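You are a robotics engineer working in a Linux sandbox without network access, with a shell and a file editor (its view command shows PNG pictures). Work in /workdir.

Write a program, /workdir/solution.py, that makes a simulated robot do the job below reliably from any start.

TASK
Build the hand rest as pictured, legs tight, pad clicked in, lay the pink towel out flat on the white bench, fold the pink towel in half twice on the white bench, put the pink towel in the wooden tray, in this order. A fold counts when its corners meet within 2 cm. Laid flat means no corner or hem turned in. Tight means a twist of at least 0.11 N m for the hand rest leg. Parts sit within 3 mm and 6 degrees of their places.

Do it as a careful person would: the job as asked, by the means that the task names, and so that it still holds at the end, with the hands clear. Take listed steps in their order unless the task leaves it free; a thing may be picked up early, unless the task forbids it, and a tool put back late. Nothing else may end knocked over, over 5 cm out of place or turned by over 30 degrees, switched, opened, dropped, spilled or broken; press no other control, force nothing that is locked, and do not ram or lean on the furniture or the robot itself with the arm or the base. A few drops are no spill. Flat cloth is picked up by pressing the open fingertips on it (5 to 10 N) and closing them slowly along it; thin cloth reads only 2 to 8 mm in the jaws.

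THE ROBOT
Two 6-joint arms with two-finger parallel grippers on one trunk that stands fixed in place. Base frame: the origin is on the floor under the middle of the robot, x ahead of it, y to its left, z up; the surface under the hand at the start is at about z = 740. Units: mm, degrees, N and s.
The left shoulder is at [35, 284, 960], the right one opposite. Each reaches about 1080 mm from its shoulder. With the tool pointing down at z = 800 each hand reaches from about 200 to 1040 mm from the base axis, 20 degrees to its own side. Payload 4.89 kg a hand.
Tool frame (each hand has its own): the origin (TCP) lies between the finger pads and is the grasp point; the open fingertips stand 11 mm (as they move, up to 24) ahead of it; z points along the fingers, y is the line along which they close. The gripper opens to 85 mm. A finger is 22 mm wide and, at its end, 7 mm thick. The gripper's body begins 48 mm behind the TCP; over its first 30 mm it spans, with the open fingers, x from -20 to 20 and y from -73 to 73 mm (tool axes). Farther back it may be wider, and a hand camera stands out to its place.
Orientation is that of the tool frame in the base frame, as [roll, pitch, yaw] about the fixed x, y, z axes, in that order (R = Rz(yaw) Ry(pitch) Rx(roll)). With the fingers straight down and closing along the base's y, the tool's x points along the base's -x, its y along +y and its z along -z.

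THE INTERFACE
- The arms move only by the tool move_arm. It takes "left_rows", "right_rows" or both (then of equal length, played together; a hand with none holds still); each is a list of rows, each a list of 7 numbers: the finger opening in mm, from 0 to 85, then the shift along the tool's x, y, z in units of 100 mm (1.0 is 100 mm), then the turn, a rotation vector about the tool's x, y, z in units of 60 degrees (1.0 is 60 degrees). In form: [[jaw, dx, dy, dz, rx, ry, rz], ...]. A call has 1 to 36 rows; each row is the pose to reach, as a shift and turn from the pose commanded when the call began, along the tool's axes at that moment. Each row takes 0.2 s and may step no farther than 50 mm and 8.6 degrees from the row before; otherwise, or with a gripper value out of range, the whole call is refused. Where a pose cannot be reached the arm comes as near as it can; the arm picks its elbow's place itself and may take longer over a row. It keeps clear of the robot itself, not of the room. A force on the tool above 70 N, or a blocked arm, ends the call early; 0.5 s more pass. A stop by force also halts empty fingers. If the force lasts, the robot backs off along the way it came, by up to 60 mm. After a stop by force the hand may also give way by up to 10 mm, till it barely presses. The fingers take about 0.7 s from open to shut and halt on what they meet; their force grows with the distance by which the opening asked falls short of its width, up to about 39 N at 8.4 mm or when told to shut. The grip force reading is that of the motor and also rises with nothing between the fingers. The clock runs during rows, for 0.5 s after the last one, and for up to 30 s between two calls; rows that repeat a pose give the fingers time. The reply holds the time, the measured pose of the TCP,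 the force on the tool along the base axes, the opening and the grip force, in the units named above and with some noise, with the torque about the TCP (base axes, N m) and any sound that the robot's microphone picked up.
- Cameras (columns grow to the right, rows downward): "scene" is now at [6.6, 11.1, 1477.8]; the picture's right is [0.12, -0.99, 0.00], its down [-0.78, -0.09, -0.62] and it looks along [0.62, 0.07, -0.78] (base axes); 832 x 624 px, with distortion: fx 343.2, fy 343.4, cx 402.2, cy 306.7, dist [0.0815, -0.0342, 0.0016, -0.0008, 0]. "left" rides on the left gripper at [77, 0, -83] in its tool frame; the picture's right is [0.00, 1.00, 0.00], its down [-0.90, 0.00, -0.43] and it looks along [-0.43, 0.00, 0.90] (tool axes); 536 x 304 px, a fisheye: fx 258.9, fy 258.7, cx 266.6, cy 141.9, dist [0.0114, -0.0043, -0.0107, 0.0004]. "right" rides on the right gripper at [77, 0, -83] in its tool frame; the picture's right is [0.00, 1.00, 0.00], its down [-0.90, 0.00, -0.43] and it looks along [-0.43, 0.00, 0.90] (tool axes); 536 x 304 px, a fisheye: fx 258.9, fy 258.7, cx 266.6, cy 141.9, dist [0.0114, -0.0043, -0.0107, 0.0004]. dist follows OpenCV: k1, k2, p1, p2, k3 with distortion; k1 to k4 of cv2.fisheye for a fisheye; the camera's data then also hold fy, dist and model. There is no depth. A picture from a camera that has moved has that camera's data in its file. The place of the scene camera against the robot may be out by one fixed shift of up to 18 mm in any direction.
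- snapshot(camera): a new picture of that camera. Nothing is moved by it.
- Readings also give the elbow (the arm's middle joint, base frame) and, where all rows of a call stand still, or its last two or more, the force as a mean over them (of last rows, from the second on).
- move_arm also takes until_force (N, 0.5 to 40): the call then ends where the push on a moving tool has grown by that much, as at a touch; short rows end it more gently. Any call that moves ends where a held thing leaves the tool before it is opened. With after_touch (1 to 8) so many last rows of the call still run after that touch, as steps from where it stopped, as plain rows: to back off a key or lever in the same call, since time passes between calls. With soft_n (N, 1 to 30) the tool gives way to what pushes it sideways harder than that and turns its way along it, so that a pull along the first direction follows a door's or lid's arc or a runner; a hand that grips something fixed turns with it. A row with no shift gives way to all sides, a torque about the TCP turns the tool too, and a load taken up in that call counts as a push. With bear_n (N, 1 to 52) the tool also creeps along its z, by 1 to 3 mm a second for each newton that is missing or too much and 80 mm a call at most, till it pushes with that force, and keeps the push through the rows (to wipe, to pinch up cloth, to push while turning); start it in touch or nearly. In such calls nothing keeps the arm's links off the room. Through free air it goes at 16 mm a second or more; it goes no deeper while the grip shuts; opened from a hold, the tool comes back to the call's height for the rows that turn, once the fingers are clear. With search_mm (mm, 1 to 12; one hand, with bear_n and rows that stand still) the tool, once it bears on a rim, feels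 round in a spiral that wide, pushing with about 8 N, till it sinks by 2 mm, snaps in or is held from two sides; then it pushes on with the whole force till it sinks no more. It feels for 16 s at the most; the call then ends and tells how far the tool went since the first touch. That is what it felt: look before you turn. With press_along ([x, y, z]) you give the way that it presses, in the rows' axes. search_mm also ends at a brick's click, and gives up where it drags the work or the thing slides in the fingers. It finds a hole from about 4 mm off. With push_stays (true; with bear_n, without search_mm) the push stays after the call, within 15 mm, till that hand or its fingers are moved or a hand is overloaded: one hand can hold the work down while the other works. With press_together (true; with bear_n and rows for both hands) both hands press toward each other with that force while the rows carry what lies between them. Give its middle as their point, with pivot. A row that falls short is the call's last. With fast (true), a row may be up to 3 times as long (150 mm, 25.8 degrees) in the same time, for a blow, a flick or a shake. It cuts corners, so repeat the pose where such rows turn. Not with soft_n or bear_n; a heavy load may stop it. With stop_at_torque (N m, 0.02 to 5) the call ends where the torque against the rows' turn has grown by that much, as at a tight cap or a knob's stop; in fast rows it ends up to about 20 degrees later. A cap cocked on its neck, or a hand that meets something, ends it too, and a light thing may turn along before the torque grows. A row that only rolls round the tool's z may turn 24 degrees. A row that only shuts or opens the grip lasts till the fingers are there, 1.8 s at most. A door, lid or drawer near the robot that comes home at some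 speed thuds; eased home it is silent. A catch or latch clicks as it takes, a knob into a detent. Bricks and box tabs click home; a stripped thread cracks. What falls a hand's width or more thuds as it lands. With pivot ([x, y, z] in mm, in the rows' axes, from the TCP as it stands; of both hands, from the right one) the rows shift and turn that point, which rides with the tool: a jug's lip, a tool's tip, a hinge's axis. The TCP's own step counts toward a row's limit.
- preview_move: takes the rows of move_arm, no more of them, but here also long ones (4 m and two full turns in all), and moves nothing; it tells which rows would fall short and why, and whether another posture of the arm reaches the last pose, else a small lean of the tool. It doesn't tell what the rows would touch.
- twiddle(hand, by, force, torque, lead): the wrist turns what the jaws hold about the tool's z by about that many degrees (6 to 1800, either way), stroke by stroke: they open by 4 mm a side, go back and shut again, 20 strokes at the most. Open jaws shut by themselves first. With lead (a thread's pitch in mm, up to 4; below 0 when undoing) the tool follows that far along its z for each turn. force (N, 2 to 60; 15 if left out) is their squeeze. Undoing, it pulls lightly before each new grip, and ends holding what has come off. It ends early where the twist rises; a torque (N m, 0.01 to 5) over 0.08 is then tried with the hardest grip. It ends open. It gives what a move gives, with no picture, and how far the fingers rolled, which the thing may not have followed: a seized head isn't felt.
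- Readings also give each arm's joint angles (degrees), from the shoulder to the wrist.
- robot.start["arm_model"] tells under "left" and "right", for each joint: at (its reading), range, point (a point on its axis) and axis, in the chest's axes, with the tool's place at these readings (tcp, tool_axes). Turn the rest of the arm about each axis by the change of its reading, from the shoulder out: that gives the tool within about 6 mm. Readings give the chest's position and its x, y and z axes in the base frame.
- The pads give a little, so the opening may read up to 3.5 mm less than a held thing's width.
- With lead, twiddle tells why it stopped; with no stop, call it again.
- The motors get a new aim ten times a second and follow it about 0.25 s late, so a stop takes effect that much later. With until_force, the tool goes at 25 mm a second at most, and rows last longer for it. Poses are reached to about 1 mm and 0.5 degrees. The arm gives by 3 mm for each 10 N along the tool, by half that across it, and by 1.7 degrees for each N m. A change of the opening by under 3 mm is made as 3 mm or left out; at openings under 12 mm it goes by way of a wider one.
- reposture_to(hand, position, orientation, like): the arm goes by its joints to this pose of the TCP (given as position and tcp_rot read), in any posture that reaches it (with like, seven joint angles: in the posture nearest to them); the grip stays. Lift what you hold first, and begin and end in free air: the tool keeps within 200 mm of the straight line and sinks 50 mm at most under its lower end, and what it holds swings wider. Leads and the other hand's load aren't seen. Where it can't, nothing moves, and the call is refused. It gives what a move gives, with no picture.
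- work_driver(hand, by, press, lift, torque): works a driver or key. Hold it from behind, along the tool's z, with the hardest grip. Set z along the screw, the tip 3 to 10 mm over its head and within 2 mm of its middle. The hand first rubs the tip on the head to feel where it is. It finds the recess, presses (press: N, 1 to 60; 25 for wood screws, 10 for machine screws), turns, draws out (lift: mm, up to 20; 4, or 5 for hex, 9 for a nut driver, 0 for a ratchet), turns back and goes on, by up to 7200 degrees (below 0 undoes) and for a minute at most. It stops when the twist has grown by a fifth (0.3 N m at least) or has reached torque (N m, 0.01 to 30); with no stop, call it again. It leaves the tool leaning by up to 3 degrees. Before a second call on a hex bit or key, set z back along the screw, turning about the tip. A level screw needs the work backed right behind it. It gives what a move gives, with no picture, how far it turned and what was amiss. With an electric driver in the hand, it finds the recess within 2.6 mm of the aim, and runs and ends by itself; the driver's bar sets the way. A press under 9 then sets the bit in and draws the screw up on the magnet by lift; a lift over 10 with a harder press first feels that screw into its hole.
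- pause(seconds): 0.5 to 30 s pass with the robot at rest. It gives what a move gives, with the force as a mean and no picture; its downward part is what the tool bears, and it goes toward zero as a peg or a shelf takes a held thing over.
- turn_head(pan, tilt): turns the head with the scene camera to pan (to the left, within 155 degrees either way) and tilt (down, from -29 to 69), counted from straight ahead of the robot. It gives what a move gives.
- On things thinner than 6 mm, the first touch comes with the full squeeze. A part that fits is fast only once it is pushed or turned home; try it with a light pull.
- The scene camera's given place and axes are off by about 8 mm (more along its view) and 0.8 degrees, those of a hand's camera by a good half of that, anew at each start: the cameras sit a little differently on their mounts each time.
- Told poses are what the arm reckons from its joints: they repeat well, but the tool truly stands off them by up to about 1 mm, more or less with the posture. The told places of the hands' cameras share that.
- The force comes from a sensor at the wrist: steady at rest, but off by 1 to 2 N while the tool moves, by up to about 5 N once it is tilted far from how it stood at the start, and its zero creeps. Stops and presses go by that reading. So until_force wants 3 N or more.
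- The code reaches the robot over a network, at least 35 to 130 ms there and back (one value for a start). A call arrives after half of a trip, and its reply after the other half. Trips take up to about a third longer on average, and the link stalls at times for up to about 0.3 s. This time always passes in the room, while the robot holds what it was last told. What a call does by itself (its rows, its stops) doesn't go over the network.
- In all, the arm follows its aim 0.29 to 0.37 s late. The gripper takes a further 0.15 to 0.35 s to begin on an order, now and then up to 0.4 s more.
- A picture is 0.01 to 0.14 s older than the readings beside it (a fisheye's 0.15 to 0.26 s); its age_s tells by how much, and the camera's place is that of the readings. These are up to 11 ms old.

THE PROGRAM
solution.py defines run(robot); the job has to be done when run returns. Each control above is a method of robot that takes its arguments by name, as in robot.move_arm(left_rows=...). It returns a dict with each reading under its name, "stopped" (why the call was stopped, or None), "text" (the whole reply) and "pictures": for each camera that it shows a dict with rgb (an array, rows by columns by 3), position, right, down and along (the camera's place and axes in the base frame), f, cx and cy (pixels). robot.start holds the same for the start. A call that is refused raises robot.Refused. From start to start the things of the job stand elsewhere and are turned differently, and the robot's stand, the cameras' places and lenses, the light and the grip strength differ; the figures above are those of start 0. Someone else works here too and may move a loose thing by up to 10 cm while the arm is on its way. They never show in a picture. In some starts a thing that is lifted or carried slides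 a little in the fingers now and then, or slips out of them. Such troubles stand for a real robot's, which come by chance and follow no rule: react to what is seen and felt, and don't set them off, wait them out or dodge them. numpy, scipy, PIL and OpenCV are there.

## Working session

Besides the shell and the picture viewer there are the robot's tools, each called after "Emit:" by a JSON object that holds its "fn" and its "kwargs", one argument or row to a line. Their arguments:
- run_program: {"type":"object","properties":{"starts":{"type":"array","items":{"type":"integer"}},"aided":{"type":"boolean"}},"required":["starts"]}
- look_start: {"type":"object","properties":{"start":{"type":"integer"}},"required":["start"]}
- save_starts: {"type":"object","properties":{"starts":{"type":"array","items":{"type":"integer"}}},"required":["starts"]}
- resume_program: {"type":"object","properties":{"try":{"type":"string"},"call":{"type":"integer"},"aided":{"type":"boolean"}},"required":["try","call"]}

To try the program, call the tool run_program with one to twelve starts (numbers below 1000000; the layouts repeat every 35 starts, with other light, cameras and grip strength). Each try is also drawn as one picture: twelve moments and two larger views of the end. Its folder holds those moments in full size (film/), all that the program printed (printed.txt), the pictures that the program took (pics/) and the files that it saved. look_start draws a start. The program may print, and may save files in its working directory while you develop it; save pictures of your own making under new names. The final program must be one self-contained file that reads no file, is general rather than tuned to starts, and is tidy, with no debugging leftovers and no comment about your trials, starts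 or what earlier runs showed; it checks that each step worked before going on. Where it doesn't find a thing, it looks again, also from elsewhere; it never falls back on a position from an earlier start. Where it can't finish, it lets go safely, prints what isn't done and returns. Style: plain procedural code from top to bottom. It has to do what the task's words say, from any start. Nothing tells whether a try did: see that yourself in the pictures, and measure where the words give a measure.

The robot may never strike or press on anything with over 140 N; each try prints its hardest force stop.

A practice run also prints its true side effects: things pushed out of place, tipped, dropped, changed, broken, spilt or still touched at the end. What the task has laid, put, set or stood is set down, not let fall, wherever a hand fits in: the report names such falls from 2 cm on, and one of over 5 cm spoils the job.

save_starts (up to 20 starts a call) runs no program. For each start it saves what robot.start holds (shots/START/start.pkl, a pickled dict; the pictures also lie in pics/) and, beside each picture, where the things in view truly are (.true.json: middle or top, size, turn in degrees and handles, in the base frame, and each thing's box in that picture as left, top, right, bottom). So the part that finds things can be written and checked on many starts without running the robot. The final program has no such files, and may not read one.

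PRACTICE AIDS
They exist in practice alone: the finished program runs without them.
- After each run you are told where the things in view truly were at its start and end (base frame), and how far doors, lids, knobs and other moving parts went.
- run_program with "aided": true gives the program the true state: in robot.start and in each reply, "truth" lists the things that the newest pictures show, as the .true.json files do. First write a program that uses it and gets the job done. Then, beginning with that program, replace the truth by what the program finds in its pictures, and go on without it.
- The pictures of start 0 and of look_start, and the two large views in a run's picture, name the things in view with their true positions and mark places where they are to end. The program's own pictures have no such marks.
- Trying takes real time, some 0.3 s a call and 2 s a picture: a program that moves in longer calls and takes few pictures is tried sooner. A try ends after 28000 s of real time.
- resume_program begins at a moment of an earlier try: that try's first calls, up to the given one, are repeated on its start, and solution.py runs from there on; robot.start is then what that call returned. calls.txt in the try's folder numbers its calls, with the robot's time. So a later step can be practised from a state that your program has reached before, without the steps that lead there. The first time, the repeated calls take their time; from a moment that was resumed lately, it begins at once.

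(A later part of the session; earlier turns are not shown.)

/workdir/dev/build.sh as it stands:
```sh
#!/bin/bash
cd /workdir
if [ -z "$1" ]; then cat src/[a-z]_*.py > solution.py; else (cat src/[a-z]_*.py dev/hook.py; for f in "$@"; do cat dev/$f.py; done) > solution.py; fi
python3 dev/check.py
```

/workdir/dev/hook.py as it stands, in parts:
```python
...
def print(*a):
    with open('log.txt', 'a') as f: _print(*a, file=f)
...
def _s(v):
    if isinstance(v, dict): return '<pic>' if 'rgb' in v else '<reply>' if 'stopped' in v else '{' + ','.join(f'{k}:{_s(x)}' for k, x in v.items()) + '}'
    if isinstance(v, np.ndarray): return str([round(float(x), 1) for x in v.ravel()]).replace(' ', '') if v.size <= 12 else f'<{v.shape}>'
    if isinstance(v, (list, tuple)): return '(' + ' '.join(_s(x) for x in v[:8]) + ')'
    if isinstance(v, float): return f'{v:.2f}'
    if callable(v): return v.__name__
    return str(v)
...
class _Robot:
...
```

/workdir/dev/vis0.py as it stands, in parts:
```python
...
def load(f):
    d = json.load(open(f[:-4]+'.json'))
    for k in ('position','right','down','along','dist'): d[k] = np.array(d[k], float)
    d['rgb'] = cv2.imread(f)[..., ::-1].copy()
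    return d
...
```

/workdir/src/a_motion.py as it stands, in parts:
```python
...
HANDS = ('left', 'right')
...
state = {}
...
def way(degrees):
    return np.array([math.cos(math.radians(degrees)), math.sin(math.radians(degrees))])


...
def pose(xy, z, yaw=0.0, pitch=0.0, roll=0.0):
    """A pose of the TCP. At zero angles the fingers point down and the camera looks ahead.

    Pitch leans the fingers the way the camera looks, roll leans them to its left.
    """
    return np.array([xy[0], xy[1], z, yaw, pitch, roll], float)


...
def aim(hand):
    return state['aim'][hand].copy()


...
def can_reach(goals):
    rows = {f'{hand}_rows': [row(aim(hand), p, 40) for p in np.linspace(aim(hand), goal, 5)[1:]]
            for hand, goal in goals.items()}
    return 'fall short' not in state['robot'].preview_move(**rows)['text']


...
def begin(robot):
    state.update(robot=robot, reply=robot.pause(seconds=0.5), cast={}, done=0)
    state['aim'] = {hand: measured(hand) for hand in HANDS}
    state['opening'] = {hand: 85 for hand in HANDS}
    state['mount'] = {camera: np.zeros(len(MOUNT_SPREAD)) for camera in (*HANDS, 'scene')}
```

```bash
cd /workdir && cat src/d_cloth.py src/e_fold.py src/z_run.py
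```

```text
# ---------------------------------------------------------------- seeing the towel

def lane(along=0.0, across=0.0):
    """A place on the free stretch of bench left of the work board, counted from the middle of its near end."""
    side = max(state['board'][1] + BOARD[1] / 2, state['rest'][1] + 40)
    return np.array([max(state['board'][0] - 180, 280) + along, side + 165 + across])


def trace_towel(pictures, z):
    """The rim of the towel's footprint as points 2 mm apart, anticlockwise. What stands higher is carved away."""
    places = grid(np.mean([picture['position'][:2] for picture in pictures], 0), (450, 400), 1.25)
    views = [top_view(picture, places, z) for picture in pictures]
    pink, unseen = np.array([is_pink(view) for view in views]), np.isnan(views)[..., 0]
    mask = (pink.any(0) & (pink | unseen).all(0)).astype(np.uint8)
    mask = cv2.medianBlur(cv2.morphologyEx(mask, cv2.MORPH_CLOSE, np.ones((3, 3))), 5)
    rim = max(cv2.findContours(mask, cv2.RETR_EXTERNAL, cv2.CHAIN_APPROX_NONE)[0], key=cv2.contourArea, default=None)
    if rim is None or cv2.contourArea(rim) < 3000:
        return None
    rim = places[rim[:, 0, 1], rim[:, 0, 0]]
    rim = np.mean([np.roll(rim, shift, 0) for shift in (-1, 0, 1)], 0)
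    along = np.r_[0, np.cumsum(np.linalg.norm(np.diff(rim, axis=0), axis=1))]
    return np.stack([np.interp(np.arange(0, along[-1], 2), along, column) for column in rim.T], 1)


def find_towel(near):
    """Looks at the towel from three sides, and again from elsewhere if it isn't there. The arm keeps off the wall."""
    for elsewhere in (lane(170, 300), lane(170), lane(170, -150), lane(250, 150)):
        yaw = 90 if near[1] < lane(0, 150)[1] else -90
        z = (BOARD_Z if outside_block(near, state['tray'], TRAY) < 0 else BENCH_Z) + 3
        rim = trace_towel([look('left', near + side, 420, yaw) for side in ((-77, 110), (77, 0), (-77, -110))], z)
        if rim is not None and distance(rim.mean(0), near) < 150:
            return rim
        near = elsewhere if rim is None else rim.mean(0)
    raise RuntimeError('the towel is not in sight')


def straight_run(rim):
    """How many points of the rim, from its first one on, lie nearly in a line."""
    for count in range(10, len(rim)):
        run = rim[4:count] - rim[4]
        if abs(run @ way(bearing(run[-1]) + 90)).max() > 2 + 0.05 * count:
            return count
    return len(rim)


def corners_of(rim):
    """The points of the rim that stick out, each with a mark for how much it looks like a corner of the towel."""
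    back, ahead = rim - np.roll(rim, 14, 0), np.roll(rim, -14, 0) - rim
    turn = np.array([wrap(bearing(a) - bearing(b)) for a, b in zip(ahead, back)])
    corners = []
    for index in np.flatnonzero((turn > 40) & (turn == np.max([np.roll(turn, k) for k in range(-12, 13)], 0))):
        sides = [np.roll(rim, -index, 0), np.roll(rim, -index - 1, 0)[::-1]]
        runs = [straight_run(side) for side in sides]
        starts = [side[4:12].mean(0) for side in sides]
        ways = [unit(side[16:24].mean(0) - start) for side, start in zip(sides, starts)]
        angle = np.clip(wrap(bearing(ways[1]) - bearing(ways[0]) - 90) + 90, 5, 175)
        apex = starts[0] + ways[0] * np.linalg.lstsq(np.c_[ways[0], -ways[1]], starts[1] - starts[0], rcond=None)[0][0]
        blunt = distance(apex, rim[index])
        square = math.exp(-((angle - 88) / 25) ** 2 - (blunt / 15) ** 2) * min(min(runs) / 50, 1) ** 2
        sharp = np.clip((turn[index] - 50) / 55, 0, 1)
        corners.append({'point': apex if blunt < 6 else rim[index], 'mark': max(square, 0.6 * sharp),
                        'inward': unit(unit(ahead[index]) - unit(back[index])),
                        'sides': [side[:run] for side, run in zip(sides, runs)]})
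    return corners


def rectangle(rim):
    """The tightest rectangle round the rim: its place, its size, and how far the rim falls short of it."""
    middle, size, yaw = cv2.minAreaRect(rim.astype(np.float32))
    box = cv2.boxPoints((middle, size, yaw))
    border = np.vstack([np.linspace(a, b, 20) for a, b in zip(box, np.roll(box, 1, 0))])
    shortfall = np.linalg.norm(border[:, None] - rim, axis=2).min(1).max()
    return np.r_[middle, wrap(yaw + 90 * (size[0] < size[1]), 180)], np.sort(size)[::-1], shortfall


def lies_flat(rim):
    _, size, shortfall = rectangle(rim)
    marks = [corner['mark'] for corner in corners_of(rim)]
    return abs(size - TOWEL).max() < 10 and shortfall < 13 and len(marks) == 4 and min(marks) > 0.7


def grip_choices(rim):
    """Pairs of places to pinch, the best first: the ends of a short hem, else two corners."""
    corners, choices = corners_of(rim), []
    for number, corner in enumerate(corners):
        for side, turn in zip(corner['sides'], (90, -90)):
            if len(side) > 110:
                other = min(corners, key=lambda other: distance(other['point'], side[-1]))
                whole = distance(other['point'], side[-1]) < 25 and len(side) < 152
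                end = other['point'] if whole else side[:135][-1]
                along = unit(end - corner['point'])
                inward = 14 * way(bearing(along) + turn)
                margin = 16 if whole and other['mark'] > 0.7 else 30
                choices.append((1 + corner['mark'] + (other['mark'] if whole else -0.2),
                                [corner['point'] + 16 * along + inward, end - margin * along + inward]))
        for other in corners[:number]:
            choices.append((corner['mark'] + other['mark'] - (distance(corner['point'], other['point']) > 400),
                            [c['point'] + 20 * c['inward'] for c in (corner, other)]))
    return [grips for _, grips in sorted(choices, key=lambda choice: -choice[0])]


# ---------------------------------------------------------------- handling the towel

def hand_balls(p):
    return p[:3] + HAND_BALLS[:, :3] @ tool_axes(p).T


def has_room(poses):
    """Whether hands in these poses keep off the hand rest, the tray's rim, what stands behind it, and each other."""
    radii, balls = HAND_BALLS[:, 3], [hand_balls(p) for p in poses.values()]
    obstacles = [(state['rest'], (DECK[0], BASE[1]), 859),
                 *((np.r_[state['board'][:2] + at, 0], (200, 400), 1005) for at in ((280, 665), (390, 570)))]
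    gaps = [np.maximum(outside_block(centres, place, size), centres[:, 2] - top) - radii
            for centres in balls for place, size, top in obstacles]
    gaps += [np.maximum(abs(outside_block(centres, state['tray'], TRAY) + 3) - 3, centres[:, 2] - 768) - radii
             for centres in balls]
    if len(balls) == 2:
        gaps.append(np.linalg.norm(balls[0][:, None] - balls[1], axis=2) - radii[:, None] - radii)
        wrists = balls[0][-1] - balls[1][-1]
        gaps.append(np.linalg.norm(wrists) - 120 - 80 * abs(unit(wrists)[0]))
    return min(np.min(gap) for gap in gaps) > 4


def pinch_poses(grips):
    """Ways to set one or two hands on these places, the best first: closing across the line between them."""
    if len(grips) == 1:
        return [{hand: tips_at(pose(grips[0], 748, yaw), 40)} for hand in HANDS for yaw in (0, 90, -90, 45, -45)]
    left, right = grips if -15 <= bearing(grips[0] - grips[1]) < 165 else grips[::-1]
    line = bearing(left - right)
    right_yaws = [(line, 1)] + [(max(line - 180, -100), -1)] * (line > 55)
    return [{'left': tips_at(pose(left, 748, min(line, 145), left_lean), 40),
             'right': tips_at(pose(right, 748, yaw, sign * right_lean), 40)}
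            for left_lean, right_lean in ((0, 0), (-7, 7), (-14, 14), (-18, -18)) for yaw, sign in right_yaws]


def holding_cloth(hands):
    return [hand for hand in hands if reading(hand, 'width') > 2]


def towel_unmoved(hand, rim):
    """Whether a last look shows no bare bench where the towel was found."""
    picture = photo(hand)
    bare = (tints(picture['rgb'])[0] < 0.1) & (picture['rgb'][..., 1] > 0.6)
    pixels = project(picture, np.c_[rim, np.full(len(rim), BENCH_Z + 3)])
    inside = cv2.fillPoly(np.zeros(bare.shape, np.uint8), [np.int32(pixels)], 1)
    return not cv2.erode(inside & bare, np.ones((19, 19)), borderValue=0).any()


def pinch(poses, rim, opening=40):
    """Presses the open fingertips on the cloth, closes them slowly and lifts; gives the hands that have cloth."""
    hover = {hand: shifted(p, [0, 0, 30]) for hand, p in poses.items()}
    if not travel(hover, opening, hold=2) or not all(towel_unmoved(hand, rim) for hand in poses):
        return []
    move({hand: [p] for hand, p in poses.items()}, step=5, until_force=5)
    fingers(poses, [opening] * 3 + list(range(opening - 10, 14, -10)) + [0], bear_n=6)
    move({hand: [shifted(aim(hand), [0, 0, 40])] for hand in poses}, step=15)
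    return holding_cloth(poses)


def release(hands, opening=35):
    """Opens the fingers and draws them out of the cloth along their own length."""
    move({hand: [shifted(aim(hand), [0, 0, 4])] for hand in hands}, opening, hold=2)
    move({hand: [shifted(aim(hand), -50 * tool_axes(aim(hand))[:, 2])] for hand in hands}, step=15)


def carry(paths, step):
    """Takes cloth through {hand: [pose, ...]}. If it slips from one hand they go on, so that the other lays it down."""
    for goals in zip(*paths.values()):
        stage = {hand: [goal] for hand, goal in zip(paths, goals)}
        if not move(stage, step=step) and 'left the tool' in (state['reply']['stopped'] or ''):
            move(stage, step=step)


def hold_up(hands):
    """Lifts the towel clear over the lane, square to it, and pulls it taut; gives the span between the hands."""
    starts = {hand: aim(hand) for hand in hands}
    middle = np.mean([p[:2] for p in starts.values()], 0)
    turn = 90 - bearing(starts['left'] - starts['right']) if len(hands) == 2 else -starts[hands[0]][3]
    top = 1160 if len(hands) == 2 else 1250
    carry({hand: [pose(middle + share * (lane(90) - middle)
                       + distance(p, middle) * way(bearing(p[:2] - middle) + share * turn), z, p[3] + share * turn, p[4])
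                  for share, z in ((0, 930), (0.4, top), (1, top))] for hand, p in starts.items()}, 35)
    if len(holding_cloth(hands)) < 2:
        return 0
    move({hand: [np.r_[lane(90, across), aim(hand)[2:]]] for hand, across in zip(HANDS, (230, -230))},
         step=3, until_force=3)
    return distance(aim('left'), aim('right')) - 8


def drag_along(hands, span):
    """Lowers the hanging towel till its lower edge lies down, and draws the rest out along the lane."""
    hang = 345 if span else 420
    lean = np.interp(span, (100, 170), (12, 0)) if span else 0
    stages = [(-10, 814 + hang), (-5, 774 + hang), (90, 714 + hang), (min(hang, 400), 812 if span else 785)]
    sides = {'left': 1, 'right': -1}
    carry({hand: [pose(lane(along, sides[hand] * span / 2), z, aim(hand)[3], -lean * sides[hand] * np.sign(aim(hand)[3]))
                  for along, z in stages] for hand in hands}, 28)


def drag_across(span):
    """The same for a hold that is wider than the lane: the hands line up along it and draw the towel across."""
    hang = np.interp(span, (340, 420), (290, 245))
    along = 35 + span / 2
    stages = [(150, 30, 1160, 60, 0), (200, 70, 1120, 30, 10), (along, hang - 115, 790 + hang, 0, 25),
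              (along, hang - 125, 745 + hang, 0, 25), (along, hang - 200, 700 + hang, 0, 15), (along, -105, 785, 0, -20)]
    carry({hand: [tips_at(pose(lane(x, y) + side * span / 2 * way(line), z - 24, line, pitch * (1 - line / 90), roll))
                  for x, y, z, line, roll in stages] for hand, side, pitch in (('left', 1, 20), ('right', -1, 0))}, 28)


def spread_out(rim, tried):
    """Takes the towel by the best of its corners that have not been tried, and lays it down anew."""
    singles = [[corner['point'] + 20 * corner['inward']]
               for corner in sorted(corners_of(rim), key=lambda corner: -corner['mark'])]
    singles += [[point + inward * unit(rim.mean(0) - point)] for inward in (20, 60) for point in rim[::25]]
    fresh = [grips for grips in grip_choices(rim) + singles
             if not any(len(old) == len(grips) and np.allclose(np.sort(old, 0), np.sort(grips, 0), atol=14) for old in tried)]
    grips, poses = first_found(((grips, poses) for grips in fresh + singles for poses in pinch_poses(grips)
                                if has_room(poses) and can_reach(poses)), 'the towel offers no hold')
    tried.append(grips)
    step_aside([hand for hand in HANDS if hand not in poses])
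    hands = pinch(poses, rim)
    step_aside([hand for hand in poses if hand not in hands])
    if hands:
        span = hold_up(hands)
        held = holding_cloth(hands)
        step_aside([hand for hand in hands if hand not in held])
        if len(held) == 2 and span > 285:
            drag_across(span)
        elif held:
            drag_along(held, span * (len(held) - 1))
        release(hands)
    step_aside(['right'])


def step_aside(hands):
    left = 330 if len(hands) == 1 else 150
    withdraw({hand: pose(lane(120, left if hand == 'left' else -420), 1060) for hand in hands})


def spot_tray(picture):
    """The tray's place, though the towel and the fingers may hide part of it."""
    places = grid(picture['position'], (330, 330), 4)
    view = top_view(picture, places, 766)
    place, score = match_block(is_yellow(view) + 0.4 * (is_pink(view) | np.isnan(view[..., 0])), places, TRAY)
    if score < 0.55:
        return None
    place, quality = fit([picture], block(TRAY, BENCH_Z, 768), place, yellowness)
    return place if quality > 0.4 else None


def find_tray():
    """Looks for the tray from where the left hand is, then from other places."""
    views = ((350, -90), (420, -45), (250, -90), (350, 0))
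    pictures = (look('left', lane(150, view[0]), 450, view[1]) if view else photo('left') for view in (None, *views))
    return first_found(map(spot_tray, pictures), 'the tray is not in sight')


# ---------------------------------------------------------------- folding

TRIM = {'lean1': 30, 'pick': -15, 'drop': 15, 'off': 69, 'dy': 3, 'z': 772, 'aside': 56, 'inset': 34, 'tl': 0}


def square_corners(rim):
    """The corners of a towel that lies as a rectangle: near right, far right, far left, near left."""
    yaw = rectangle(rim)[0][2]
    points = np.array([corner['point'] for corner in corners_of(rim)])
    return np.array([points[np.argmax(points @ way(yaw + turn))] for turn in (-135, -45, 45, 135)])


def folds_in(rim):
    """How often the towel is neatly folded in half, going by its outline; None if it lies any other way."""
    _, size, shortfall = rectangle(rim)
    if lies_flat(rim):
        return 0
    if abs(size - DOUBLED).max() < 10 and shortfall < 20:
        return 1
    if abs(size - QUARTERED).max() < 14 and shortfall < 24:
        return 2
    return None


def put_back(hands):
    if hands:
        move({hand: [shifted(aim(hand), [0, 0, -25])] for hand in hands}, step=15)
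        release(hands)


def fold_lengthwise(rim):
    """Lifts the flat towel by both ends of its middle line. The long hems touch down first and are dragged straight."""
    corners = square_corners(rim)
    near, far = corners[[0, 3]].mean(0), corners[[1, 2]].mean(0)
    yaw = bearing(far - near)
    spots = dict(zip(HANDS if lane()[1] < 60 else HANDS[::-1], (20, distance(near, far) - 20)))
    hands = pinch({hand: tips_at(pose(near + along * way(yaw), 747, yaw), 40) for hand, along in spots.items()}, rim)
    if len(hands) < 2:
        put_back(hands)
        return
    stages = [(20, 925, 0), (150, 925, 1), (150, 879, 1), (65, 837, 1), (20, 815, 1), (-30, 755, 1)]
    carry({hand: [tips_at(pose(lane(along, across), z, 0, 0, TRIM['lean1'] * lean)) for across, z, lean in stages]
           for hand, along in spots.items()}, 18)
    release(hands)


def hem_poses(corner, yaw, along, z, lean, stagger=0, opening=0):
    """Both hands on the short hems of the doubled towel. The left one closes along them, so that they spring flat."""
    left = corner + along * way(yaw) + 22 * way(yaw - 90)
    right = left - stagger * way(yaw) + 102 * way(yaw - 90)
    return {'left': tips_at(pose(left, z, yaw, lean), opening),
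            'right': tips_at(pose(right, z, yaw - 90, -19, max(lean, 0)), opening)}


def fold_across(rim):
    """Takes the far end of the doubled towel over to the near end. Let go just short of it, the hems unroll onto it."""
    _, _, far, near = square_corners(rim)
    yaw = bearing(far - near)
    hands = pinch(hem_poses(far, yaw, -7, 752, TRIM['pick'], 13, 40), rim)
    if len(hands) < 2 or reading('left', 'width') < 5:
        put_back(hands)
        return
    near = near + TRIM['dy'] * way(yaw - 90)
    drop = TRIM['drop']
    stages = [hem_poses(far, yaw, -60, 835, 0, 12), hem_poses(far, yaw, -150, 870, 10, 6), hem_poses(far, yaw, -215, 850, drop),
              hem_poses(near, yaw, TRIM['off'] + 25, TRIM['z'] + 30, drop), hem_poses(near, yaw, TRIM['off'], TRIM['z'], drop)]
    carry({hand: [stage[hand] for stage in stages] for hand in hands}, 18)
    release(hands)


def over_tray(along, z, lean=0):
    tray = state['tray']
    return tips_at(pose(tray[:2] + along * way(tray[2]), z, tray[2] - 90, -12, lean))


def put_in_tray(rim):
    """Takes the folded towel by all its short hems at once, which keeps them together, and draws it into the tray."""
    right, _, _, left = square_corners(rim)
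    yaw = bearing(right - left)
    grip = tips_at(pose(left + TRIM['aside'] * way(yaw) + TRIM['inset'] * way(yaw + 90), 750, yaw, -12, 8), 70)
    hands = pinch({'left': grip}, rim, 70)
    if not hands or reading('left', 'width') < 11:
        put_back(hands)
        return
    carry({'left': [shifted(grip, [*40 * way(yaw + 90), 100]), shifted(grip, [*110 * way(yaw + 90), 225]),
                    over_tray(94, 985)]}, 18)
    state['tray'] = find_tray()
    carry({'left': [over_tray(94, 966), over_tray(94, 891), over_tray(35, 861), over_tray(-12, 811, TRIM['tl']),
                    over_tray(-38, 770, TRIM['tl'])]}, 18)
    release(hands, 70)


def in_lane(rim):
    return outside_block(rim, np.r_[lane(205), 0], (470, 370)).max() < 0 and abs(rectangle(rim)[0][2]) < 25


def fold_and_put_away():
    """Each look at the towel decides the next move. A fold that has come out badly is spread out and made anew."""
    tried, expected = [], 0
    for _ in range(30):
        rim = find_towel(state['tray'][:2] if distance(aim('left'), state['tray']) < 80 and expected > 2 else lane(170))
        folds = folds_in(rim)
        if expected > 2 and folds == 2 and outside_block(rim, state['tray'], TRAY).max() < 0:
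            state['done'] = len(STEPS)
            return
        if folds is None or folds > expected or not in_lane(rim):
            state['done'], expected = 1, 0
            spread_out(rim, tried)
        else:
            state['done'], expected = 2 + folds // 2, folds + 1
            (fold_lengthwise, fold_across, put_in_tray)[folds](rim)
            step_aside(HANDS if folds < 2 else [])
    raise RuntimeError('the towel does not come right')


# ---------------------------------------------------------------- the job

def give_up(trouble):
    """Sets down whatever the hands hold, takes them clear, and says what is left to do."""
    print(f'Stopped: {trouble}. Not done: {", ".join(STEPS[state["done"]:]) or "take the hands clear"}.')
    try:
        loaded = [hand for hand in HANDS if state['opening'][hand] == 0]
        if loaded:
            move({hand: [np.r_[aim(hand)[:2], 775, aim(hand)[3:]]] for hand in loaded}, step=5, until_force=5)
            release(loaded, 85)
        park(*HANDS)
    except (RuntimeError, state['robot'].Refused) as more:
        print(f'The hands are not clear: {more}.')


def run(robot):
    begin(robot)
    try:
        survey()
        build_hand_rest()
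        state['done'] = 1
        state['tray'] = find_tray()
        fold_and_put_away()
        park(*HANDS)
        print('The job is done.')
    except (RuntimeError, robot.Refused) as trouble:
        give_up(trouble)
```

```bash
cd /workdir && cat dev/hook.py dev/which.py dev/r3.py dev/v1.py dev/xlib.py dev/ed.py dev/check.py; ls dev; bash dev/L 026_start146 160 | tail -40
```

```text
# ======== dev hooks
import time as _time, traceback as _tb, pickle as _pk, json as _json
_print = print
def print(*a):
    with open('log.txt', 'a') as f: _print(*a, file=f)
np.set_printoptions(precision=1, suppress=True, linewidth=250)
_T = {}; _depth = [0]; _n = [0]
def _s(v):
    if isinstance(v, dict): return '<pic>' if 'rgb' in v else '<reply>' if 'stopped' in v else '{' + ','.join(f'{k}:{_s(x)}' for k, x in v.items()) + '}'
    if isinstance(v, np.ndarray): return str([round(float(x), 1) for x in v.ravel()]).replace(' ', '') if v.size <= 12 else f'<{v.shape}>'
    if isinstance(v, (list, tuple)): return '(' + ' '.join(_s(x) for x in v[:8]) + ')'
    if isinstance(v, float): return f'{v:.2f}'
    if callable(v): return v.__name__
    return str(v)
def _truth(r):
    for t in r.get('truth') or []:
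        if 'centre' not in t: continue
        if t['name'] == 'pink towel':
            key = [t.get('own_corners'), t.get('top_z'), t.get('lies_open')]
            with open('towel.jsonl', 'a') as f: _print(_json.dumps([_n[0], t]), file=f)
            if _T.get(t['name']) != key: print('      TRUE towel', str([[int(x) for x in c] for c in key[0]]).replace(' ', ''), key[1:])
            _T[t['name']] = key; continue
        key = np.array(t['centre'] + [t.get('tilt', 0), 0 if 'leg' in t['name'] else t.get('yaw', 0) % 180])
        old = _T.setdefault(t['name'], [])
        if not any(abs(key - o).max() < 1.5 for o in old):
            if old or any(k in t['name'] for k in ('rest', 'pad', 'tray', 'board')): print('      TRUE', t['name'], t['centre'], t.get('yaw'), t.get('tilt'))
            old.append(key)
class _Robot:
    def __init__(s, r): s.r = r; s.start = r.start; s.Refused = r.Refused; _truth(r.start)
    def __getattr__(s, name):
        def call(**k):
            r = getattr(s.r, name)(**k); _n[0] += 1; _truth(r)
            if name == 'preview_move': return r
            opts = {a: b for a, b in k.items() if 'rows' not in a}
            extra = [l[:150] for l in r['text'].split('\n') if any(w in l for w in ('heard', 'rolled', 'short', 'reach', 'other arm', 'slid', 'left the'))]
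            if name == 'snapshot': print(f'      #{_n[0]} snap', k['camera'], *extra)
            elif opts or r['stopped'] or extra:
                hs = [h for h in HANDS if h + '_rows' in k or k.get('hand') == h]
                print(f'      #{_n[0]} t{r["t"]:.0f}', opts, *[f'{h[0]} {_s(np.array(r[h+"_position"]))} F{_s(np.array(r[h+"_wrist_force"]))} w{r[h+"_width"]}' for h in hs], (r['stopped'] or '')[:110], *[e for e in extra if not e.startswith('stopped')])
            return r
        return call
def _trace(name):
    f = globals()[name]
    def g(*a, **k):
        _depth[0] += 1
        try: out = f(*a, **k)
        finally: _depth[0] -= 1
        print(' ' * _depth[0] + name, _s(a), '->', _s(out)); return out
    g.__wrapped__ = f; globals()[name] = g
for _name in 'calibrate match_block fit spot_legs grasp touch_down seat screw_on_leg lay_deck click_pad find_tray spot_tray pinch hold_up drag_across drag_along part_unmoved towel_unmoved can_reach lay_doubled fold_lengthwise fold_across put_in_tray rectangle'.split():
    if _name in globals(): _trace(_name)
STARTS = {0: [534.0, 455.0], 1: [527.0, 393.0], 2: [538.0, 502.0], 3: [489.0, 362.0], 4: [504.0, 504.0], 5: [475.0, 437.0], 6: [382.0, 307.0], 7: [583.0, 401.0], 8: [505.0, 545.0], 9: [503.0, 459.0], 10: [531.0, 380.0], 11: [610.0, 482.0], 12: [561.0, 460.0], 13: [495.0, 567.0], 14: [569.0, 373.0], 15: [479.0, 342.0], 16: [515.0, 518.0], 17: [459.0, 530.0], 18: [518.0, 337.0], 19: [399.0, 386.0], 20: [626.0, 356.0], 21: [435.0, 495.0], 22: [537.0, 417.0], 23: [497.0, 481.0], 24: [508.0, 450.0], 25: [534.0, 546.0], 26: [420.0, 452.0], 27: [536.0, 347.0], 28: [540.0, 508.0], 29: [551.0, 352.0], 30: [457.0, 451.0], 31: [536.0, 386.0], 32: [557.0, 322.0], 33: [498.0, 409.0], 34: [484.0, 389.0]}
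def which(robot):
    p = np.array([t for t in robot.start['truth'] if t['name'] == 'wooden tray' and 'centre' in t][0]['centre'][:2])
    return min(STARTS, key=lambda s: np.linalg.norm(p-STARTS[s]))
_fi = folds_in; _t0 = _time.time(); _LIMIT = [65]
def folds_in(rim):
    f = _fi(rim); t = _json.loads(open('towel.jsonl').readlines()[-1])[1]; C = np.array(t['own_corners'])
    place, size, short = rectangle.__wrapped__(rim); D = np.linalg.norm(C[:, None, :2] - C[:, :2], axis=2)
    msg = f'RESULT f={f} {size[0]:.0f}x{size[1]:.0f} s{short:.0f} open{t["lies_open"]} top{t["top_z"]:.0f}'
    last = state.get('last')
    if last == 'fold_lengthwise':
        o = np.lexsort((C[:, 2], C[:, 0] > C[:, 0].mean())); state['order'] = o[[0, 1, 3, 2]]; msg += f' FOLD1 {_s(C[o[1]]-C[o[0]])} {_s(C[o[3]]-C[o[2]])}'.replace('.0', '')
        if f == 1: msg += ' vis ' + _s(np.round(square_corners(rim)[[3, 2]] - [C[o[:2], :2].mean(0), C[o[2:], :2].mean(0)])).replace('.0', ''); state['near0'] = C[o[0], :2]
    elif last in ('fold_across', 'put_in_tray'):
        a = place[2]; R = np.array([[*way(a), 0], [*way(a+90), 0], [0, 0, 1]]); K = C[state['order']]
        msg += f' {last[-4:].upper()} spread {D.max():.0f} ' + _json.dumps(((K - K[0]) @ R.T)[1:].round().astype(int).tolist()).replace(' ', '')
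        tr = state['tray']
        msg += (f' off {_s(np.round(R[:2, :2] @ (place - tr)[:2]))} {wrap(a - tr[2], 180):.0f}' if last == 'put_in_tray' else f' slid {_s(K[0, :2] - state.get("near0", 0))}').replace('.0', '')
    if last != 'spread_out' and last or f is not None: print(msg)
    if last in ('fold_across', 'put_in_tray') and SIDE: SIDE(rim)
    return f
def _mark(name):
    f = globals()[name]
    def g(*a):
        if _time.time() - _t0 > 60 * _LIMIT[0] and name == 'spread_out': raise RuntimeError('dev time limit')
        state['last'] = name; return f(*a)
    globals()[name] = g
for _name in ('spread_out', 'fold_lengthwise', 'fold_across', 'put_in_tray'): _mark(_name)
def SIDE(rim):
    place = rectangle.__wrapped__(rim)[0]
    look('left', place[:2] - 70 * way(place[2]) + 40 * way(place[2] + 90), 170, place[2] - 90 * (state['last'] == 'put_in_tray'), 20 * (state['last'] != 'put_in_tray'))
_gu = give_up
def give_up(t): print('RESULT GIVEUP', _tb.format_exc()[-600:]); _print('GIVEUP', t); _gu(t)
_run = run
def run(robot):
    variant(robot)
    _run(_Robot(robot))
def variant(robot):
    V = [4, 10, 25, 34, 11, 26, 33, 6, 19, 7, 17, 23, which(robot)].index(which(robot))
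    if V % 3 == 2: TRIM.update(pick=0, off=76)
    TRIM['tl'] = [0, 15][V % 2]; TRIM['lean1'] = [30, 42][V // 6]
    print('RESULT variant', {k: TRIM[k] for k in ('pick', 'tl', 'lean1')})
def towel_unmoved(*a): return True
def tc():
    t = _json.loads(open('towel.jsonl').readlines()[-1])[1]; return np.array(t['own_corners']), t
def report(tag, a=0):
    C, t = tc(); D = np.linalg.norm(C[:, None, :2] - C[:, :2], axis=2); R = np.array([[*way(a), 0], [*way(a+90), 0], [0, 0, 1]])
    print('RESULT', tag, 'spread %.0f' % D.max(), _json.dumps(((C - np.r_[C[:, :2].mean(0), C[:, 2].min()]) @ R.T)[state['order']].round().astype(int).tolist()).replace(' ', ''), 'at', _s(C[:, :2].mean(0)), 'diag %.0f' % bearing(C[:, :2].mean(0) - t['centre'][:2]), t['lies_open'], t['top_z'])
def setup(robot):
    begin(_Robot(robot))
    for c in (*HANDS, 'scene'): state['cast'][c] = np.ones(3)
    T = state['robot'].snapshot(camera='scene')['truth']
    state['board'] = np.r_[[t for t in T if t['name'] == 'purple work board'][0]['centre'][:2], 0]
    state['rest'] = np.r_[state['board'][:2] + [45, 92], 0]
    tr = [t for t in T if t['name'] == 'wooden tray' and 'centre' in t]
    look('left', lane(150, 60), 420, 90)
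def inspect(tag, a=0):
    C, t = tc(); look('left', np.array(t['centre'][:2]), 260, 90); report(tag, a)
    look('left', tc()[0][:, :2].mean(0) + [25, -10], 130, 0, 35)
def ends():
    C, _ = tc(); o = np.lexsort((C[:, 2], C[:, 0] > C[:, 0].mean())); state['order'] = o[[0, 1, 3, 2]]
    print('RESULT fold1', _s(C[o[1]] - C[o[0]]), _s(C[o[3]] - C[o[2]]))
    return C[o[:2], :2].mean(0), C[o[2:], :2].mean(0)
def corner_carry(to, z, inset=34, w=44, lean=0, up=22):
    C, t = tc(); c = C[:, :2].mean(0); out = bearing(c - t['centre'][:2]) % 360
    if pinch({'left': tips_at(pose(c - inset * way(out - 8), 756, out - 90), w)}, None, w):
        d = to[2] + 146; end = to[:2] + 86 * way(d); hang = 185
        stages = [(hang + 50, hang + 50), (hang + 50, hang + 15), (hang - 30, hang - 28), (50, 80), (0, up)]
        path = [tips_at(pose(end - back * way(d), z + u, d - 90, 0, -lean)) for back, u in stages]
        carry({'left': [shifted(aim('left'), [*-60 * way(out), 70]), shifted(aim('left'), [*-130 * way(out), 200]), *path]}, 18)
        release(['left'])
def tray():
    k = _T['wooden tray'][-1]; return np.r_[k[:2], wrap(k[4] + 90, 180)]
def classic(pick=-15, drop=30, off=62, z=772, dy=6):
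    near, far = ends(); a = bearing(far - near); u, v = way(a), way(a + 90)
    def P(x, z, r, origin, w=0, back=0, dy=0, rr=None):
        return {'left': tips_at(pose(origin + x * u + (dy - 20) * v, z, a, r, 0), w), 'right': tips_at(pose(origin + (x + back) * u + (dy - 122) * v, z, a - 90, -19, max(r, 0)), w)}
    pinch(P(-3, 752, pick, far, 40, -14), None, 40)
    def go(*pp): carry({h: [q[h] for q in pp] for h in HANDS}, 18)
    go(P(-60, 835, 0, far, 0, -12), P(-150, 870, 10, far, 0, -6), P(-230, 850, drop, far)); photo('left')
    near = tc()[0][state['order'][:2], :2].mean(0)
    go(P(off + 25, z + 30, drop, near, 0, 0, dy), P(off, z, drop, near, 0, 0, dy)); photo('left')
    release(HANDS); step_aside(['right']); inspect('fold2')
BOARDS = {0: [550.0, -245.0], 1: [550.0, -295.0], 2: [550.0, -145.0], 3: [500.0, -245.0], 4: [500.0, -195.0], 5: [500.0, -245.0], 6: [400.0, -295.0], 7: [600.0, -295.0], 8: [500.0, -145.0], 9: [550.0, -195.0], 10: [550.0, -245.0], 11: [600.0, -195.0], 12: [550.0, -245.0], 13: [500.0, -145.0], 14: [550.0, -295.0], 15: [450.0, -245.0], 16: [500.0, -195.0], 17: [450.0, -145.0], 18: [550.0, -345.0], 19: [400.0, -245.0], 20: [600.0, -345.0], 21: [450.0, -195.0], 22: [500.0, -245.0], 23: [500.0, -145.0], 24: [550.0, -195.0], 25: [550.0, -145.0], 26: [450.0, -245.0], 27: [500.0, -295.0], 28: [550.0, -195.0], 29: [550.0, -245.0], 30: [450.0, -245.0], 31: [500.0, -295.0], 32: [600.0, -295.0], 33: [550.0, -295.0], 34: [500.0, -245.0]}
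_carry = carry
def filming():
    global carry
    def carry(paths, step):
        for goals in zip(*paths.values()):
            _carry({h: [g] for h, g in zip(paths, goals)}, step); photo('left')
def order4():
    C, _ = tc(); state['order'] = np.argsort(C[:, 2]); report('before')
def by_long_edge(rim, along=80, inset=30, w=70, roll=8, lean=-15, to=None, z0=746):
    _, _, far, near = square_corners(rim)
    yaw, tray = bearing(far - near), state['tray'] if to is None else to
    grip = tips_at(pose(near + along * way(yaw) + inset * way(yaw - 90), 750, yaw, 0, -roll), w)
    pinch({'left': grip}, rim, w); x = along - 97
    stages = [(-70, 170), (-70, 95), (-20, 75), (20, 50), (42, 24)]
    carry({'left': [shifted(grip, [*35 * way(yaw - 90), 80]), shifted(grip, [*70 * way(yaw - 90), 175]),
                    *(tips_at(pose(tray[:2] + x * way(tray[2]) + y * way(tray[2] + 90), z0 + z, tray[2], 0, lean)) for y, z in stages)]}, 18)
    release(['left'], 70)
def by_hem(rim, aside=55, inset=30, w=70, roll=8, lean=-15, to=None, z0=746):
    right, _, far, near = square_corners(rim)
    yaw, tray = bearing(near - right) - 90, state['tray'] if to is None else to
    grip = tips_at(pose(near + inset * way(yaw) + aside * way(yaw - 90), 750, yaw - 90, 0, roll), w)
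    pinch({'left': grip}, rim, w); y = 72 - aside
    stages = [(100, 220), (100, 145), (30, 115), (-35, 65), (-68, 24)]
    carry({'left': [shifted(grip, [*40 * way(yaw), 100]), shifted(grip, [*110 * way(yaw), 225]),
                    *(tips_at(pose(tray[:2] + x * way(tray[2]) + y * way(tray[2] + 90), z0 + z, tray[2] - 90, 0, -lean)) for x, z in stages)]}, 18)
    release(['left'], 70)
import os; os.chdir('/workdir')
def sub(f,a,b):
    s=open(f).read(); assert s.count(a)==1,(f,a,s.count(a)); open(f,'w').write(s.replace(a,b))
def between(f,a,b,new):
    s=open(f).read(); i=s.index(a); j=s.index(b,i) if b else len(s); open(f,'w').write(s[:i]+new+s[j:])
A,B,C,D,F,Z=['src/'+x for x in ('a_motion.py','b_vision.py','c_rest.py','d_cloth.py','e_fold.py','z_run.py')]
import dis, builtins, sys, types
src = open('/workdir/solution.py').read(); g = {}; code = compile(src, 'solution.py', 'exec'); exec(code, g)
used = set()
def walk(c):
    for i in dis.get_instructions(c):
        if i.opname in ('LOAD_GLOBAL', 'LOAD_NAME'):
            used.add(i.argval)
            if i.opname == 'LOAD_GLOBAL' and i.argval not in g and not hasattr(builtins, i.argval): print('UNDEFINED', i.argval, 'in', c.co_name)
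    for k in c.co_consts:
        if isinstance(k, types.CodeType): walk(k)
walk(code)
print('unused:', [n for n in g if n not in used and not n.startswith('_') and n != 'run'], '| lines', src.count('\n'))
L
R
V
X
build.sh
check.py
d1.py
d2.py
draw.py
e1.py
e2.py
e3.py
e4.py
e5.py
e6.py
ed.py
hook.py
lib0.py
lib1.py
logp.py
mock.py
mont.py
off.py
pick.py
r1.py
r2.py
r3.py
seq.py
tl.py
v1.py
vis0.py
which.py
x1.py
x2.py
x3.py
x4.py
x5.py
x6.py
x7.py
xlib.py
can_reach ({right:[229.8,-289.9,795.0,90.0,0.0,0.0]}) -> False
spot_legs () -> ([229.8,-244.9])
fit (  [229.8,-244.9,0.0] yellowness) -> ([231.7,-244.0,3.1] 1.00)
can_reach ({right:[184.8,-244.9,795.0,0.0,0.0,0.0]}) -> False
can_reach ({right:[195.3,-273.8,795.0,40.0,0.0,0.0]}) -> False
can_reach ({right:[195.3,-216.0,795.0,-40.0,0.0,0.0]}) -> False
can_reach ({right:[229.8,-289.9,795.0,90.0,0.0,0.0]}) -> False
fit (  [229.8,-244.9,0.0] yellowness) -> ([231.3,-244.3,7.6] 1.00)
can_reach ({right:[184.8,-244.9,795.0,0.0,0.0,0.0]}) -> False
can_reach ({right:[195.3,-273.8,795.0,40.0,0.0,0.0]}) -> False
can_reach ({right:[195.3,-216.0,795.0,-40.0,0.0,0.0]}) -> False
can_reach ({right:[229.8,-289.9,795.0,90.0,0.0,0.0]}) -> False
spot_legs () -> ([231.8,-244.9])
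fit (  [231.8,-244.9,0.0] yellowness) -> ([231.6,-244.1,4.5] 1.00)
can_reach ({right:[186.8,-244.9,795.0,0.0,0.0,0.0]}) -> False
can_reach ({right:[197.3,-273.8,795.0,40.0,0.0,0.0]}) -> False
can_reach ({right:[197.3,-216.0,795.0,-40.0,0.0,0.0]}) -> False
can_reach ({right:[231.8,-289.9,795.0,90.0,0.0,0.0]}) -> False
fit (  [231.8,-244.9,0.0] yellowness) -> ([231.3,-244.2,-5.6] 1.00)
can_reach ({right:[186.8,-244.9,795.0,0.0,0.0,0.0]}) -> False
can_reach ({right:[197.3,-273.8,795.0,40.0,0.0,0.0]}) -> False
can_reach ({right:[197.3,-216.0,795.0,-40.0,0.0,0.0]}) -> False
can_reach ({right:[231.8,-289.9,795.0,90.0,0.0,0.0]}) -> False
RESULT GIVEUP ^^^^^^^^^^^^^^^^^^^^^^^^^^^^^^^^
File "solution.py", line 34, in first_found
for result in attempts:
^^^^^^^^
File "solution.py", line 608, in <genexpr>
first_found((screw_on_leg(end) for _ in range(4)), 'a leg does not go on its stud')
~~~~~~~~~~~~^^^^^
File "solution.py", line 1059, in g
try: out = f(*a, **k)
~^^^^^^^^^
File "solution.py", line 564, in screw_on_leg
grip = find_leg(base)
File "solution.py", line 491, in find_leg
raise RuntimeError('no loose leg is in sight')
RuntimeError: no loose leg is in sight

Stopped: no loose leg is in sight. Not done: build the hand rest, lay the towel flat, fold the towel twice, put the towel in the tray.
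```

```bash
cd /workdir && ls shots | tr '\n' ' '; echo; ls shots/6 shots/6/pics; python3 - <<'E'
import json,glob
import numpy as np
for s in range(35):
    fs=glob.glob(f'shots/{s}/pics/*scene.true.json')+glob.glob(f'shots/{s}/*scene*.true.json')
    if not fs: print(s,'none'); continue
    d=json.load(open(fs[0]))
    if s==6: print(json.dumps(d)[:3000])
E
```

```text
0 1 10 11 12 13 14 15 16 17 18 19 2 20 21 22 23 24 25 26 27 28 29 3 30 31 32 33 34 4 5 6 7 8 9 
shots/6:
pics
start.pkl

shots/6/pics:
000_left.json
000_left.png
000_left.true.json
000_right.json
000_right.png
000_right.true.json
000_scene.json
000_scene.png
000_scene.true.json
{"time_s": 0.0, "things": [{"name": "hand rest deck", "centre": [445.0, -297.0, 754.0], "size": [210.0, 58.0, 16.0], "yaw": 0.0, "tilt": 0, "foot_top_z": [746.0, 762.0], "box": [559, 245, 608, 340]}, {"name": "hand rest leg", "centre": [232.0, -243.0, 780.0], "size": [24.0, 24.0, 69.0], "yaw": 58.0, "tilt": 0, "foot_top_z": [746.0, 815.0], "box": [559, 376, 586, 402]}, {"name": "hand rest leg", "centre": [305.0, -206.0, 780.0], "size": [24.0, 24.0, 69.0], "yaw": 95.0, "tilt": 0, "foot_top_z": [746.0, 815.0], "box": [533, 334, 557, 360]}, {"name": "wrist pad", "centre": [445.0, -385.0, 762.0], "size": [202.0, 50.0, 32.0], "yaw": 0.0, "tilt": 0, "foot_top_z": [746.0, 778.0], "box": [607, 244, 658, 340]}, {"name": "pink towel", "centre": [386.0, 30.0, 765.0], "corners": [[301.0, 115.0, 743.0], [307.0, -58.0, 745.0], [406.0, -76.0, 751.0], [421.0, 144.0, 745.0]], "top_z": 804.0, "own_corners": [[301.0, 115.0, 743.0], [424.0, 39.0, 742.0], [307.0, -58.0, 745.0], [421.0, 144.0, 745.0]], "lies_open": 0.24, "box": [360, 267, 476, 349]}, {"name": "white bench", "top": [595.0, 40.0, 740.0], "size": [1190.0, 790.0], "yaw": 90.0}, {"name":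 "wooden tray", "top": [382.0, 307.0, 746.0], "size": [188.0, 258.0], "yaw": -79.0}, {"name": "purple work board", "centre": [400.0, -295.0, 747.0], "size": [270.0, 340.0, 14.0], "yaw": -90.0, "tilt": 0, "foot_top_z": [740.0, 754.0], "box": [507, 239, 678, 404]}, {"name": "hand rest base", "centre": [445.0, -203.0, 756.0], "size": [190.0, 66.0, 21.0], "yaw": 0.0, "tilt": 0, "foot_top_z": [746.0, 767.0], "box": [513, 248, 555, 332]}, {"name": "leaflet", "centre": [805.0, 363.0, 873.0], "size": [420.0, 193.0, 265.0], "yaw": -84.0, "tilt": 0, "foot_top_z": [740.0, 1005.0], "box": [152, 26, 376, 189]}, {"name": "wooden tray", "centre": [382.0, 307.0, 754.0], "size": [200.0, 270.0, 28.0], "yaw": -79.0, "tilt": 0, "foot_top_z": [740.0, 768.0], "box": [215, 240, 330, 373]}]}
```

```bash
cd /workdir && python3 - <<'E'
import json,glob
import numpy as np
for s in range(35):
    T=[]
    for f in glob.glob(f'shots/{s}/pics/*.true.json'): T+=json.load(open(f))['things']
    legs=sorted({tuple(int(v) for v in t['centre'][:2]) for t in T if t['name']=='hand rest leg'})
    b=[t['centre'][:2] for t in T if t['name']=='purple work board'][0]
    print(s,[int(v) for v in b],legs)
E
grep -n "screw_on_leg\|#.* snap\|twiddle" runs/026_start146/log.txt | head -40; sed -n 45,75p runs/026_start146/calls.txt | cut -c1-150
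```

```text
0 [550, -245] [(406, -189), (413, -134)]
1 [550, -295] [(404, -344), (415, -249)]
2 [550, -145] [(399, -132), (460, -68)]
3 [500, -245] [(338, -262), (347, -138)]
4 [500, -195] [(364, -75), (412, -180)]
5 [500, -245] [(362, -260), (415, -151)]
6 [400, -295] [(232, -243), (305, -206)]
7 [600, -295] [(444, -267), (502, -219)]
8 [500, -145] [(353, -61), (403, -79)]
9 [550, -195] [(392, -93), (445, -84)]
10 [550, -245] [(413, -252), (588, -228)]
11 [600, -195] [(489, -174), (511, -119)]
12 [550, -245] [(413, -248), (436, -296)]
13 [500, -145] [(367, -184), (377, -63)]
14 [550, -295] [(401, -349), (455, -186)]
15 [450, -245] [(296, -205), (370, -143)]
16 [500, -195] [(342, -155), (355, -205)]
17 [450, -145] [(308, -49), (369, -24)]
18 [550, -345] [(398, -244), (413, -303)]
19 [400, -245] [(262, -175), (321, -160)]
20 [600, -345] [(448, -301), (478, -346)]
21 [450, -195] [(335, -108), (354, -218)]
22 [500, -245] [(346, -294), (396, -163)]
23 [500, -145] [(362, -190), (408, -155)]
24 [550, -195] [(392, -192), (428, -114)]
25 [550, -145] [(409, -28), (413, -123)]
26 [450, -245] [(295, -221), (296, -127)]
27 [500, -295] [(334, -224), (402, -269)]
28 [550, -195] [(390, -197), (451, -221)]
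29 [550, -245] [(418, -271), (452, -145)]
30 [450, -245] [(313, -164), (360, -232)]
31 [500, -295] [(338, -238), (370, -299)]
32 [600, -295] [(445, -210), (494, -311)]
33 [550, -295] [(421, -182), (468, -233)]
34 [500, -245] [(354, -295), (374, -138)]
12:      #4 snap scene
14:      #6 snap right
15:      #8 snap right
17:      #11 snap right
18:      #13 snap right
19:      #15 snap right
20:      #17 snap right
26:      #20 snap left
27:      #22 snap left
28:      #24 snap left
33:      #27 snap right
34:      #29 snap right
37:      #31 snap right
38:      #33 snap right
40:      #35 snap right
41:      #37 snap right
43:      #39 snap right
46:      #42 snap right
62:screw_on_leg (1) -> [509.7,-203.9]
63:      #55 snap right
64:      #57 snap right
67:      #59 snap right
68:      #61 snap right
70:      #63 snap right
71:      #65 snap right
73:      #67 snap right
79:      #73 snap right
85:      #79 snap right
86:      #81 snap right
88:      #83 snap right
94:      #89 snap right
100:      #95 snap right
101:      #97 snap right
103:      #99 snap right
109:      #105 snap right
120:    first_found((screw_on_leg(end) for _ in range(4)), 'a leg does not go on its stud')
125:  File "solution.py", line 564, in screw_on_leg
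45 89.8 s move_arm
46 92.1 s move_arm
47 95.9 s move_arm
48 97.3 s move_arm
49 99.3 s move_arm
50 163.0 s twiddle
51 185.2 s twiddle
52 187.4 s move_arm
53 188.9 s move_arm
54 192.2 s move_arm
55 192.3 s snapshot
56 195.0 s move_arm
57 195.0 s snapshot
58 199.4 s move_arm
59 199.4 s snapshot
60 206.2 s move_arm
61 206.2 s snapshot
62 210.3 s move_arm
63 210.4 s snapshot
64 213.1 s move_arm
65 213.1 s snapshot
66 217.5 s move_arm
67 217.5 s snapshot
68 217.6 s preview_move
69 217.6 s preview_move
70 217.7 s preview_move
71 217.7 s preview_move
72 221.8 s move_arm
73 221.9 s snapshot
74 221.9 s preview_move
75 222.0 s preview_move
```

```bash
cd /workdir && cat > dev/x8.py <<'E'
def run(robot):
    begin(_Robot(robot))
    for c in (*HANDS, 'scene'): state['cast'][c] = np.ones(3)
    cr = can_reach.__wrapped__
    print(_s(aim('right')), _s(aim('left')))
    for leg in ((232, -243), (215, -284), (215, -200), (250, -330), (270,-284), (290,-284)):
        leg = np.array(leg, float)
        for yaw in (0, 90, -90):
            print(leg, 'right yaw', yaw, [p for p in (-30, -15, 0, 15, 30) if cr({'right': pose(leg, 795, yaw, p)})], 'hover', [p for p in (-30, -15, 0, 15, 30) if cr({'right': pose(leg - 45 * way(yaw), 850, yaw, p)})])
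        print(leg, 'left', [y for y in (0, -45, -90) if cr({'left': pose(leg, 795, y)})])
E
bash dev/build.sh x8
```

```text
unused: [] | lines 1085
```

Emit:
{"fn": "resume_program", "kwargs": {
  "try": "026_start146",
  "call": 65,
  "aided": true
}}

```text
start 146: the program ran to its end; ended at 224 s after 199 calls; force stops 0; side effects: none; picture: runs/028_start146/film.png
truly, at the start (base frame, mm): hand rest deck middle [445.0, -297.0, 754.0], turned 0.0 degrees; hand rest leg middle [232.0, -243.0, 780.0], turned 58.0 degrees; hand rest leg middle [305.0, -206.0, 780.0], turned 95.0 degrees; wrist pad middle [445.0, -385.0, 762.0], turned 0.0 degrees; pink towel middle [386.0, 30.0, 765.0], its own corners [[301.0, 115.0, 743.0], [424.0, 39.0, 742.0], [307.0, -58.0, 745.0], [421.0, 144.0, 745.0]], 24% lying open; white bench top [595.0, 40.0, 740.0], turned 90.0 degrees; wooden tray top [381.0, 307.0, 746.0], turned -79.0 degrees; leaflet middle [805.0, 363.0, 873.0], turned -84.0 degrees; wooden tray middle [381.0, 307.0, 754.0], turned -79.0 degrees; hand rest base middle [445.0, -203.0, 756.0], turned 0.0 degrees; purple work board middle [400.0, -295.0, 747.0], turned -90.0 degrees
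truly, at the end (base frame, mm): hand rest deck middle [445.0, -297.0, 754.0], turned 0.0 degrees; hand rest leg middle [232.0, -243.0, 780.0], turned 58.0 degrees; hand rest leg middle [510.0, -203.0, 792.0], turned 98.0 degrees; wrist pad middle [445.0, -385.0, 762.0], turned 0.0 degrees; pink towel middle [386.0, 30.0, 765.0], its own corners [[301.0, 115.0, 743.0], [424.0, 39.0, 742.0], [307.0, -58.0, 745.0], [421.0, 144.0, 745.0]], 24% lying open; white bench top [595.0, 40.0, 740.0], turned 90.0 degrees; wooden tray top [381.0, 307.0, 746.0], turned -79.0 degrees; wooden tray middle [381.0, 307.0, 754.0], turned -79.0 degrees; purple work board middle [400.0, -295.0, 747.0], turned -90.0 degrees; hand rest base middle [445.0, -203.0, 756.0], turned 0.0 degrees
```

```bash
cd /workdir && grep -v TRUE runs/028_start146/log.txt | cut -c1-150
```

```text
      #1 t214 {'seconds': 0.5} 
[512.8,-404.8,1086.0,-0.1,-14.6,-0.1] [338.8,470.8,1079.9,0.1,-0.0,0.0]
[ 232. -243.] right yaw 0 [-30, -15] hover [-30, -15]
[ 232. -243.] right yaw 90 [-30, -15] hover [-30, -15]
[ 232. -243.] right yaw -90 [15, 30] hover [-15, 0, 15, 30]
[ 232. -243.] left [-45, -90]
[ 215. -284.] right yaw 0 [-30, -15] hover []
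[ 215. -284.] right yaw 90 [] hover [-30]
[ 215. -284.] right yaw -90 [] hover [0, 15, 30]
[ 215. -284.] left []
[ 215. -200.] right yaw 0 [-30, -15, 0] hover [-30, -15, 0]
[ 215. -200.] right yaw 90 [] hover [-30, -15, 0]
[ 215. -200.] right yaw -90 [] hover [-15, 0, 15, 30]
[ 215. -200.] left [0, -45]
[ 250. -330.] right yaw 0 [-30, -15] hover [-30]
[ 250. -330.] right yaw 90 [-30] hover [-30]
[ 250. -330.] right yaw -90 [30] hover [0, 15, 30]
[ 250. -330.] left [-45, -90]
[ 270. -284.] right yaw 0 [-30, -15] hover [-30, -15]
[ 270. -284.] right yaw 90 [-30, -15] hover [-30, -15, 0]
[ 270. -284.] right yaw -90 [15, 30] hover [-15, 0, 15, 30]
[ 270. -284.] left [0, -45, -90]
[ 290. -284.] right yaw 0 [-30, -15, 0] hover [-30, -15, 0]
[ 290. -284.] right yaw 90 [-30, -15, 0] hover [-30, -15, 0, 15]
[ 290. -284.] right yaw -90 [0, 15, 30] hover [-30, -15, 0, 15, 30]
[ 290. -284.] left [0, -45, -90]
```

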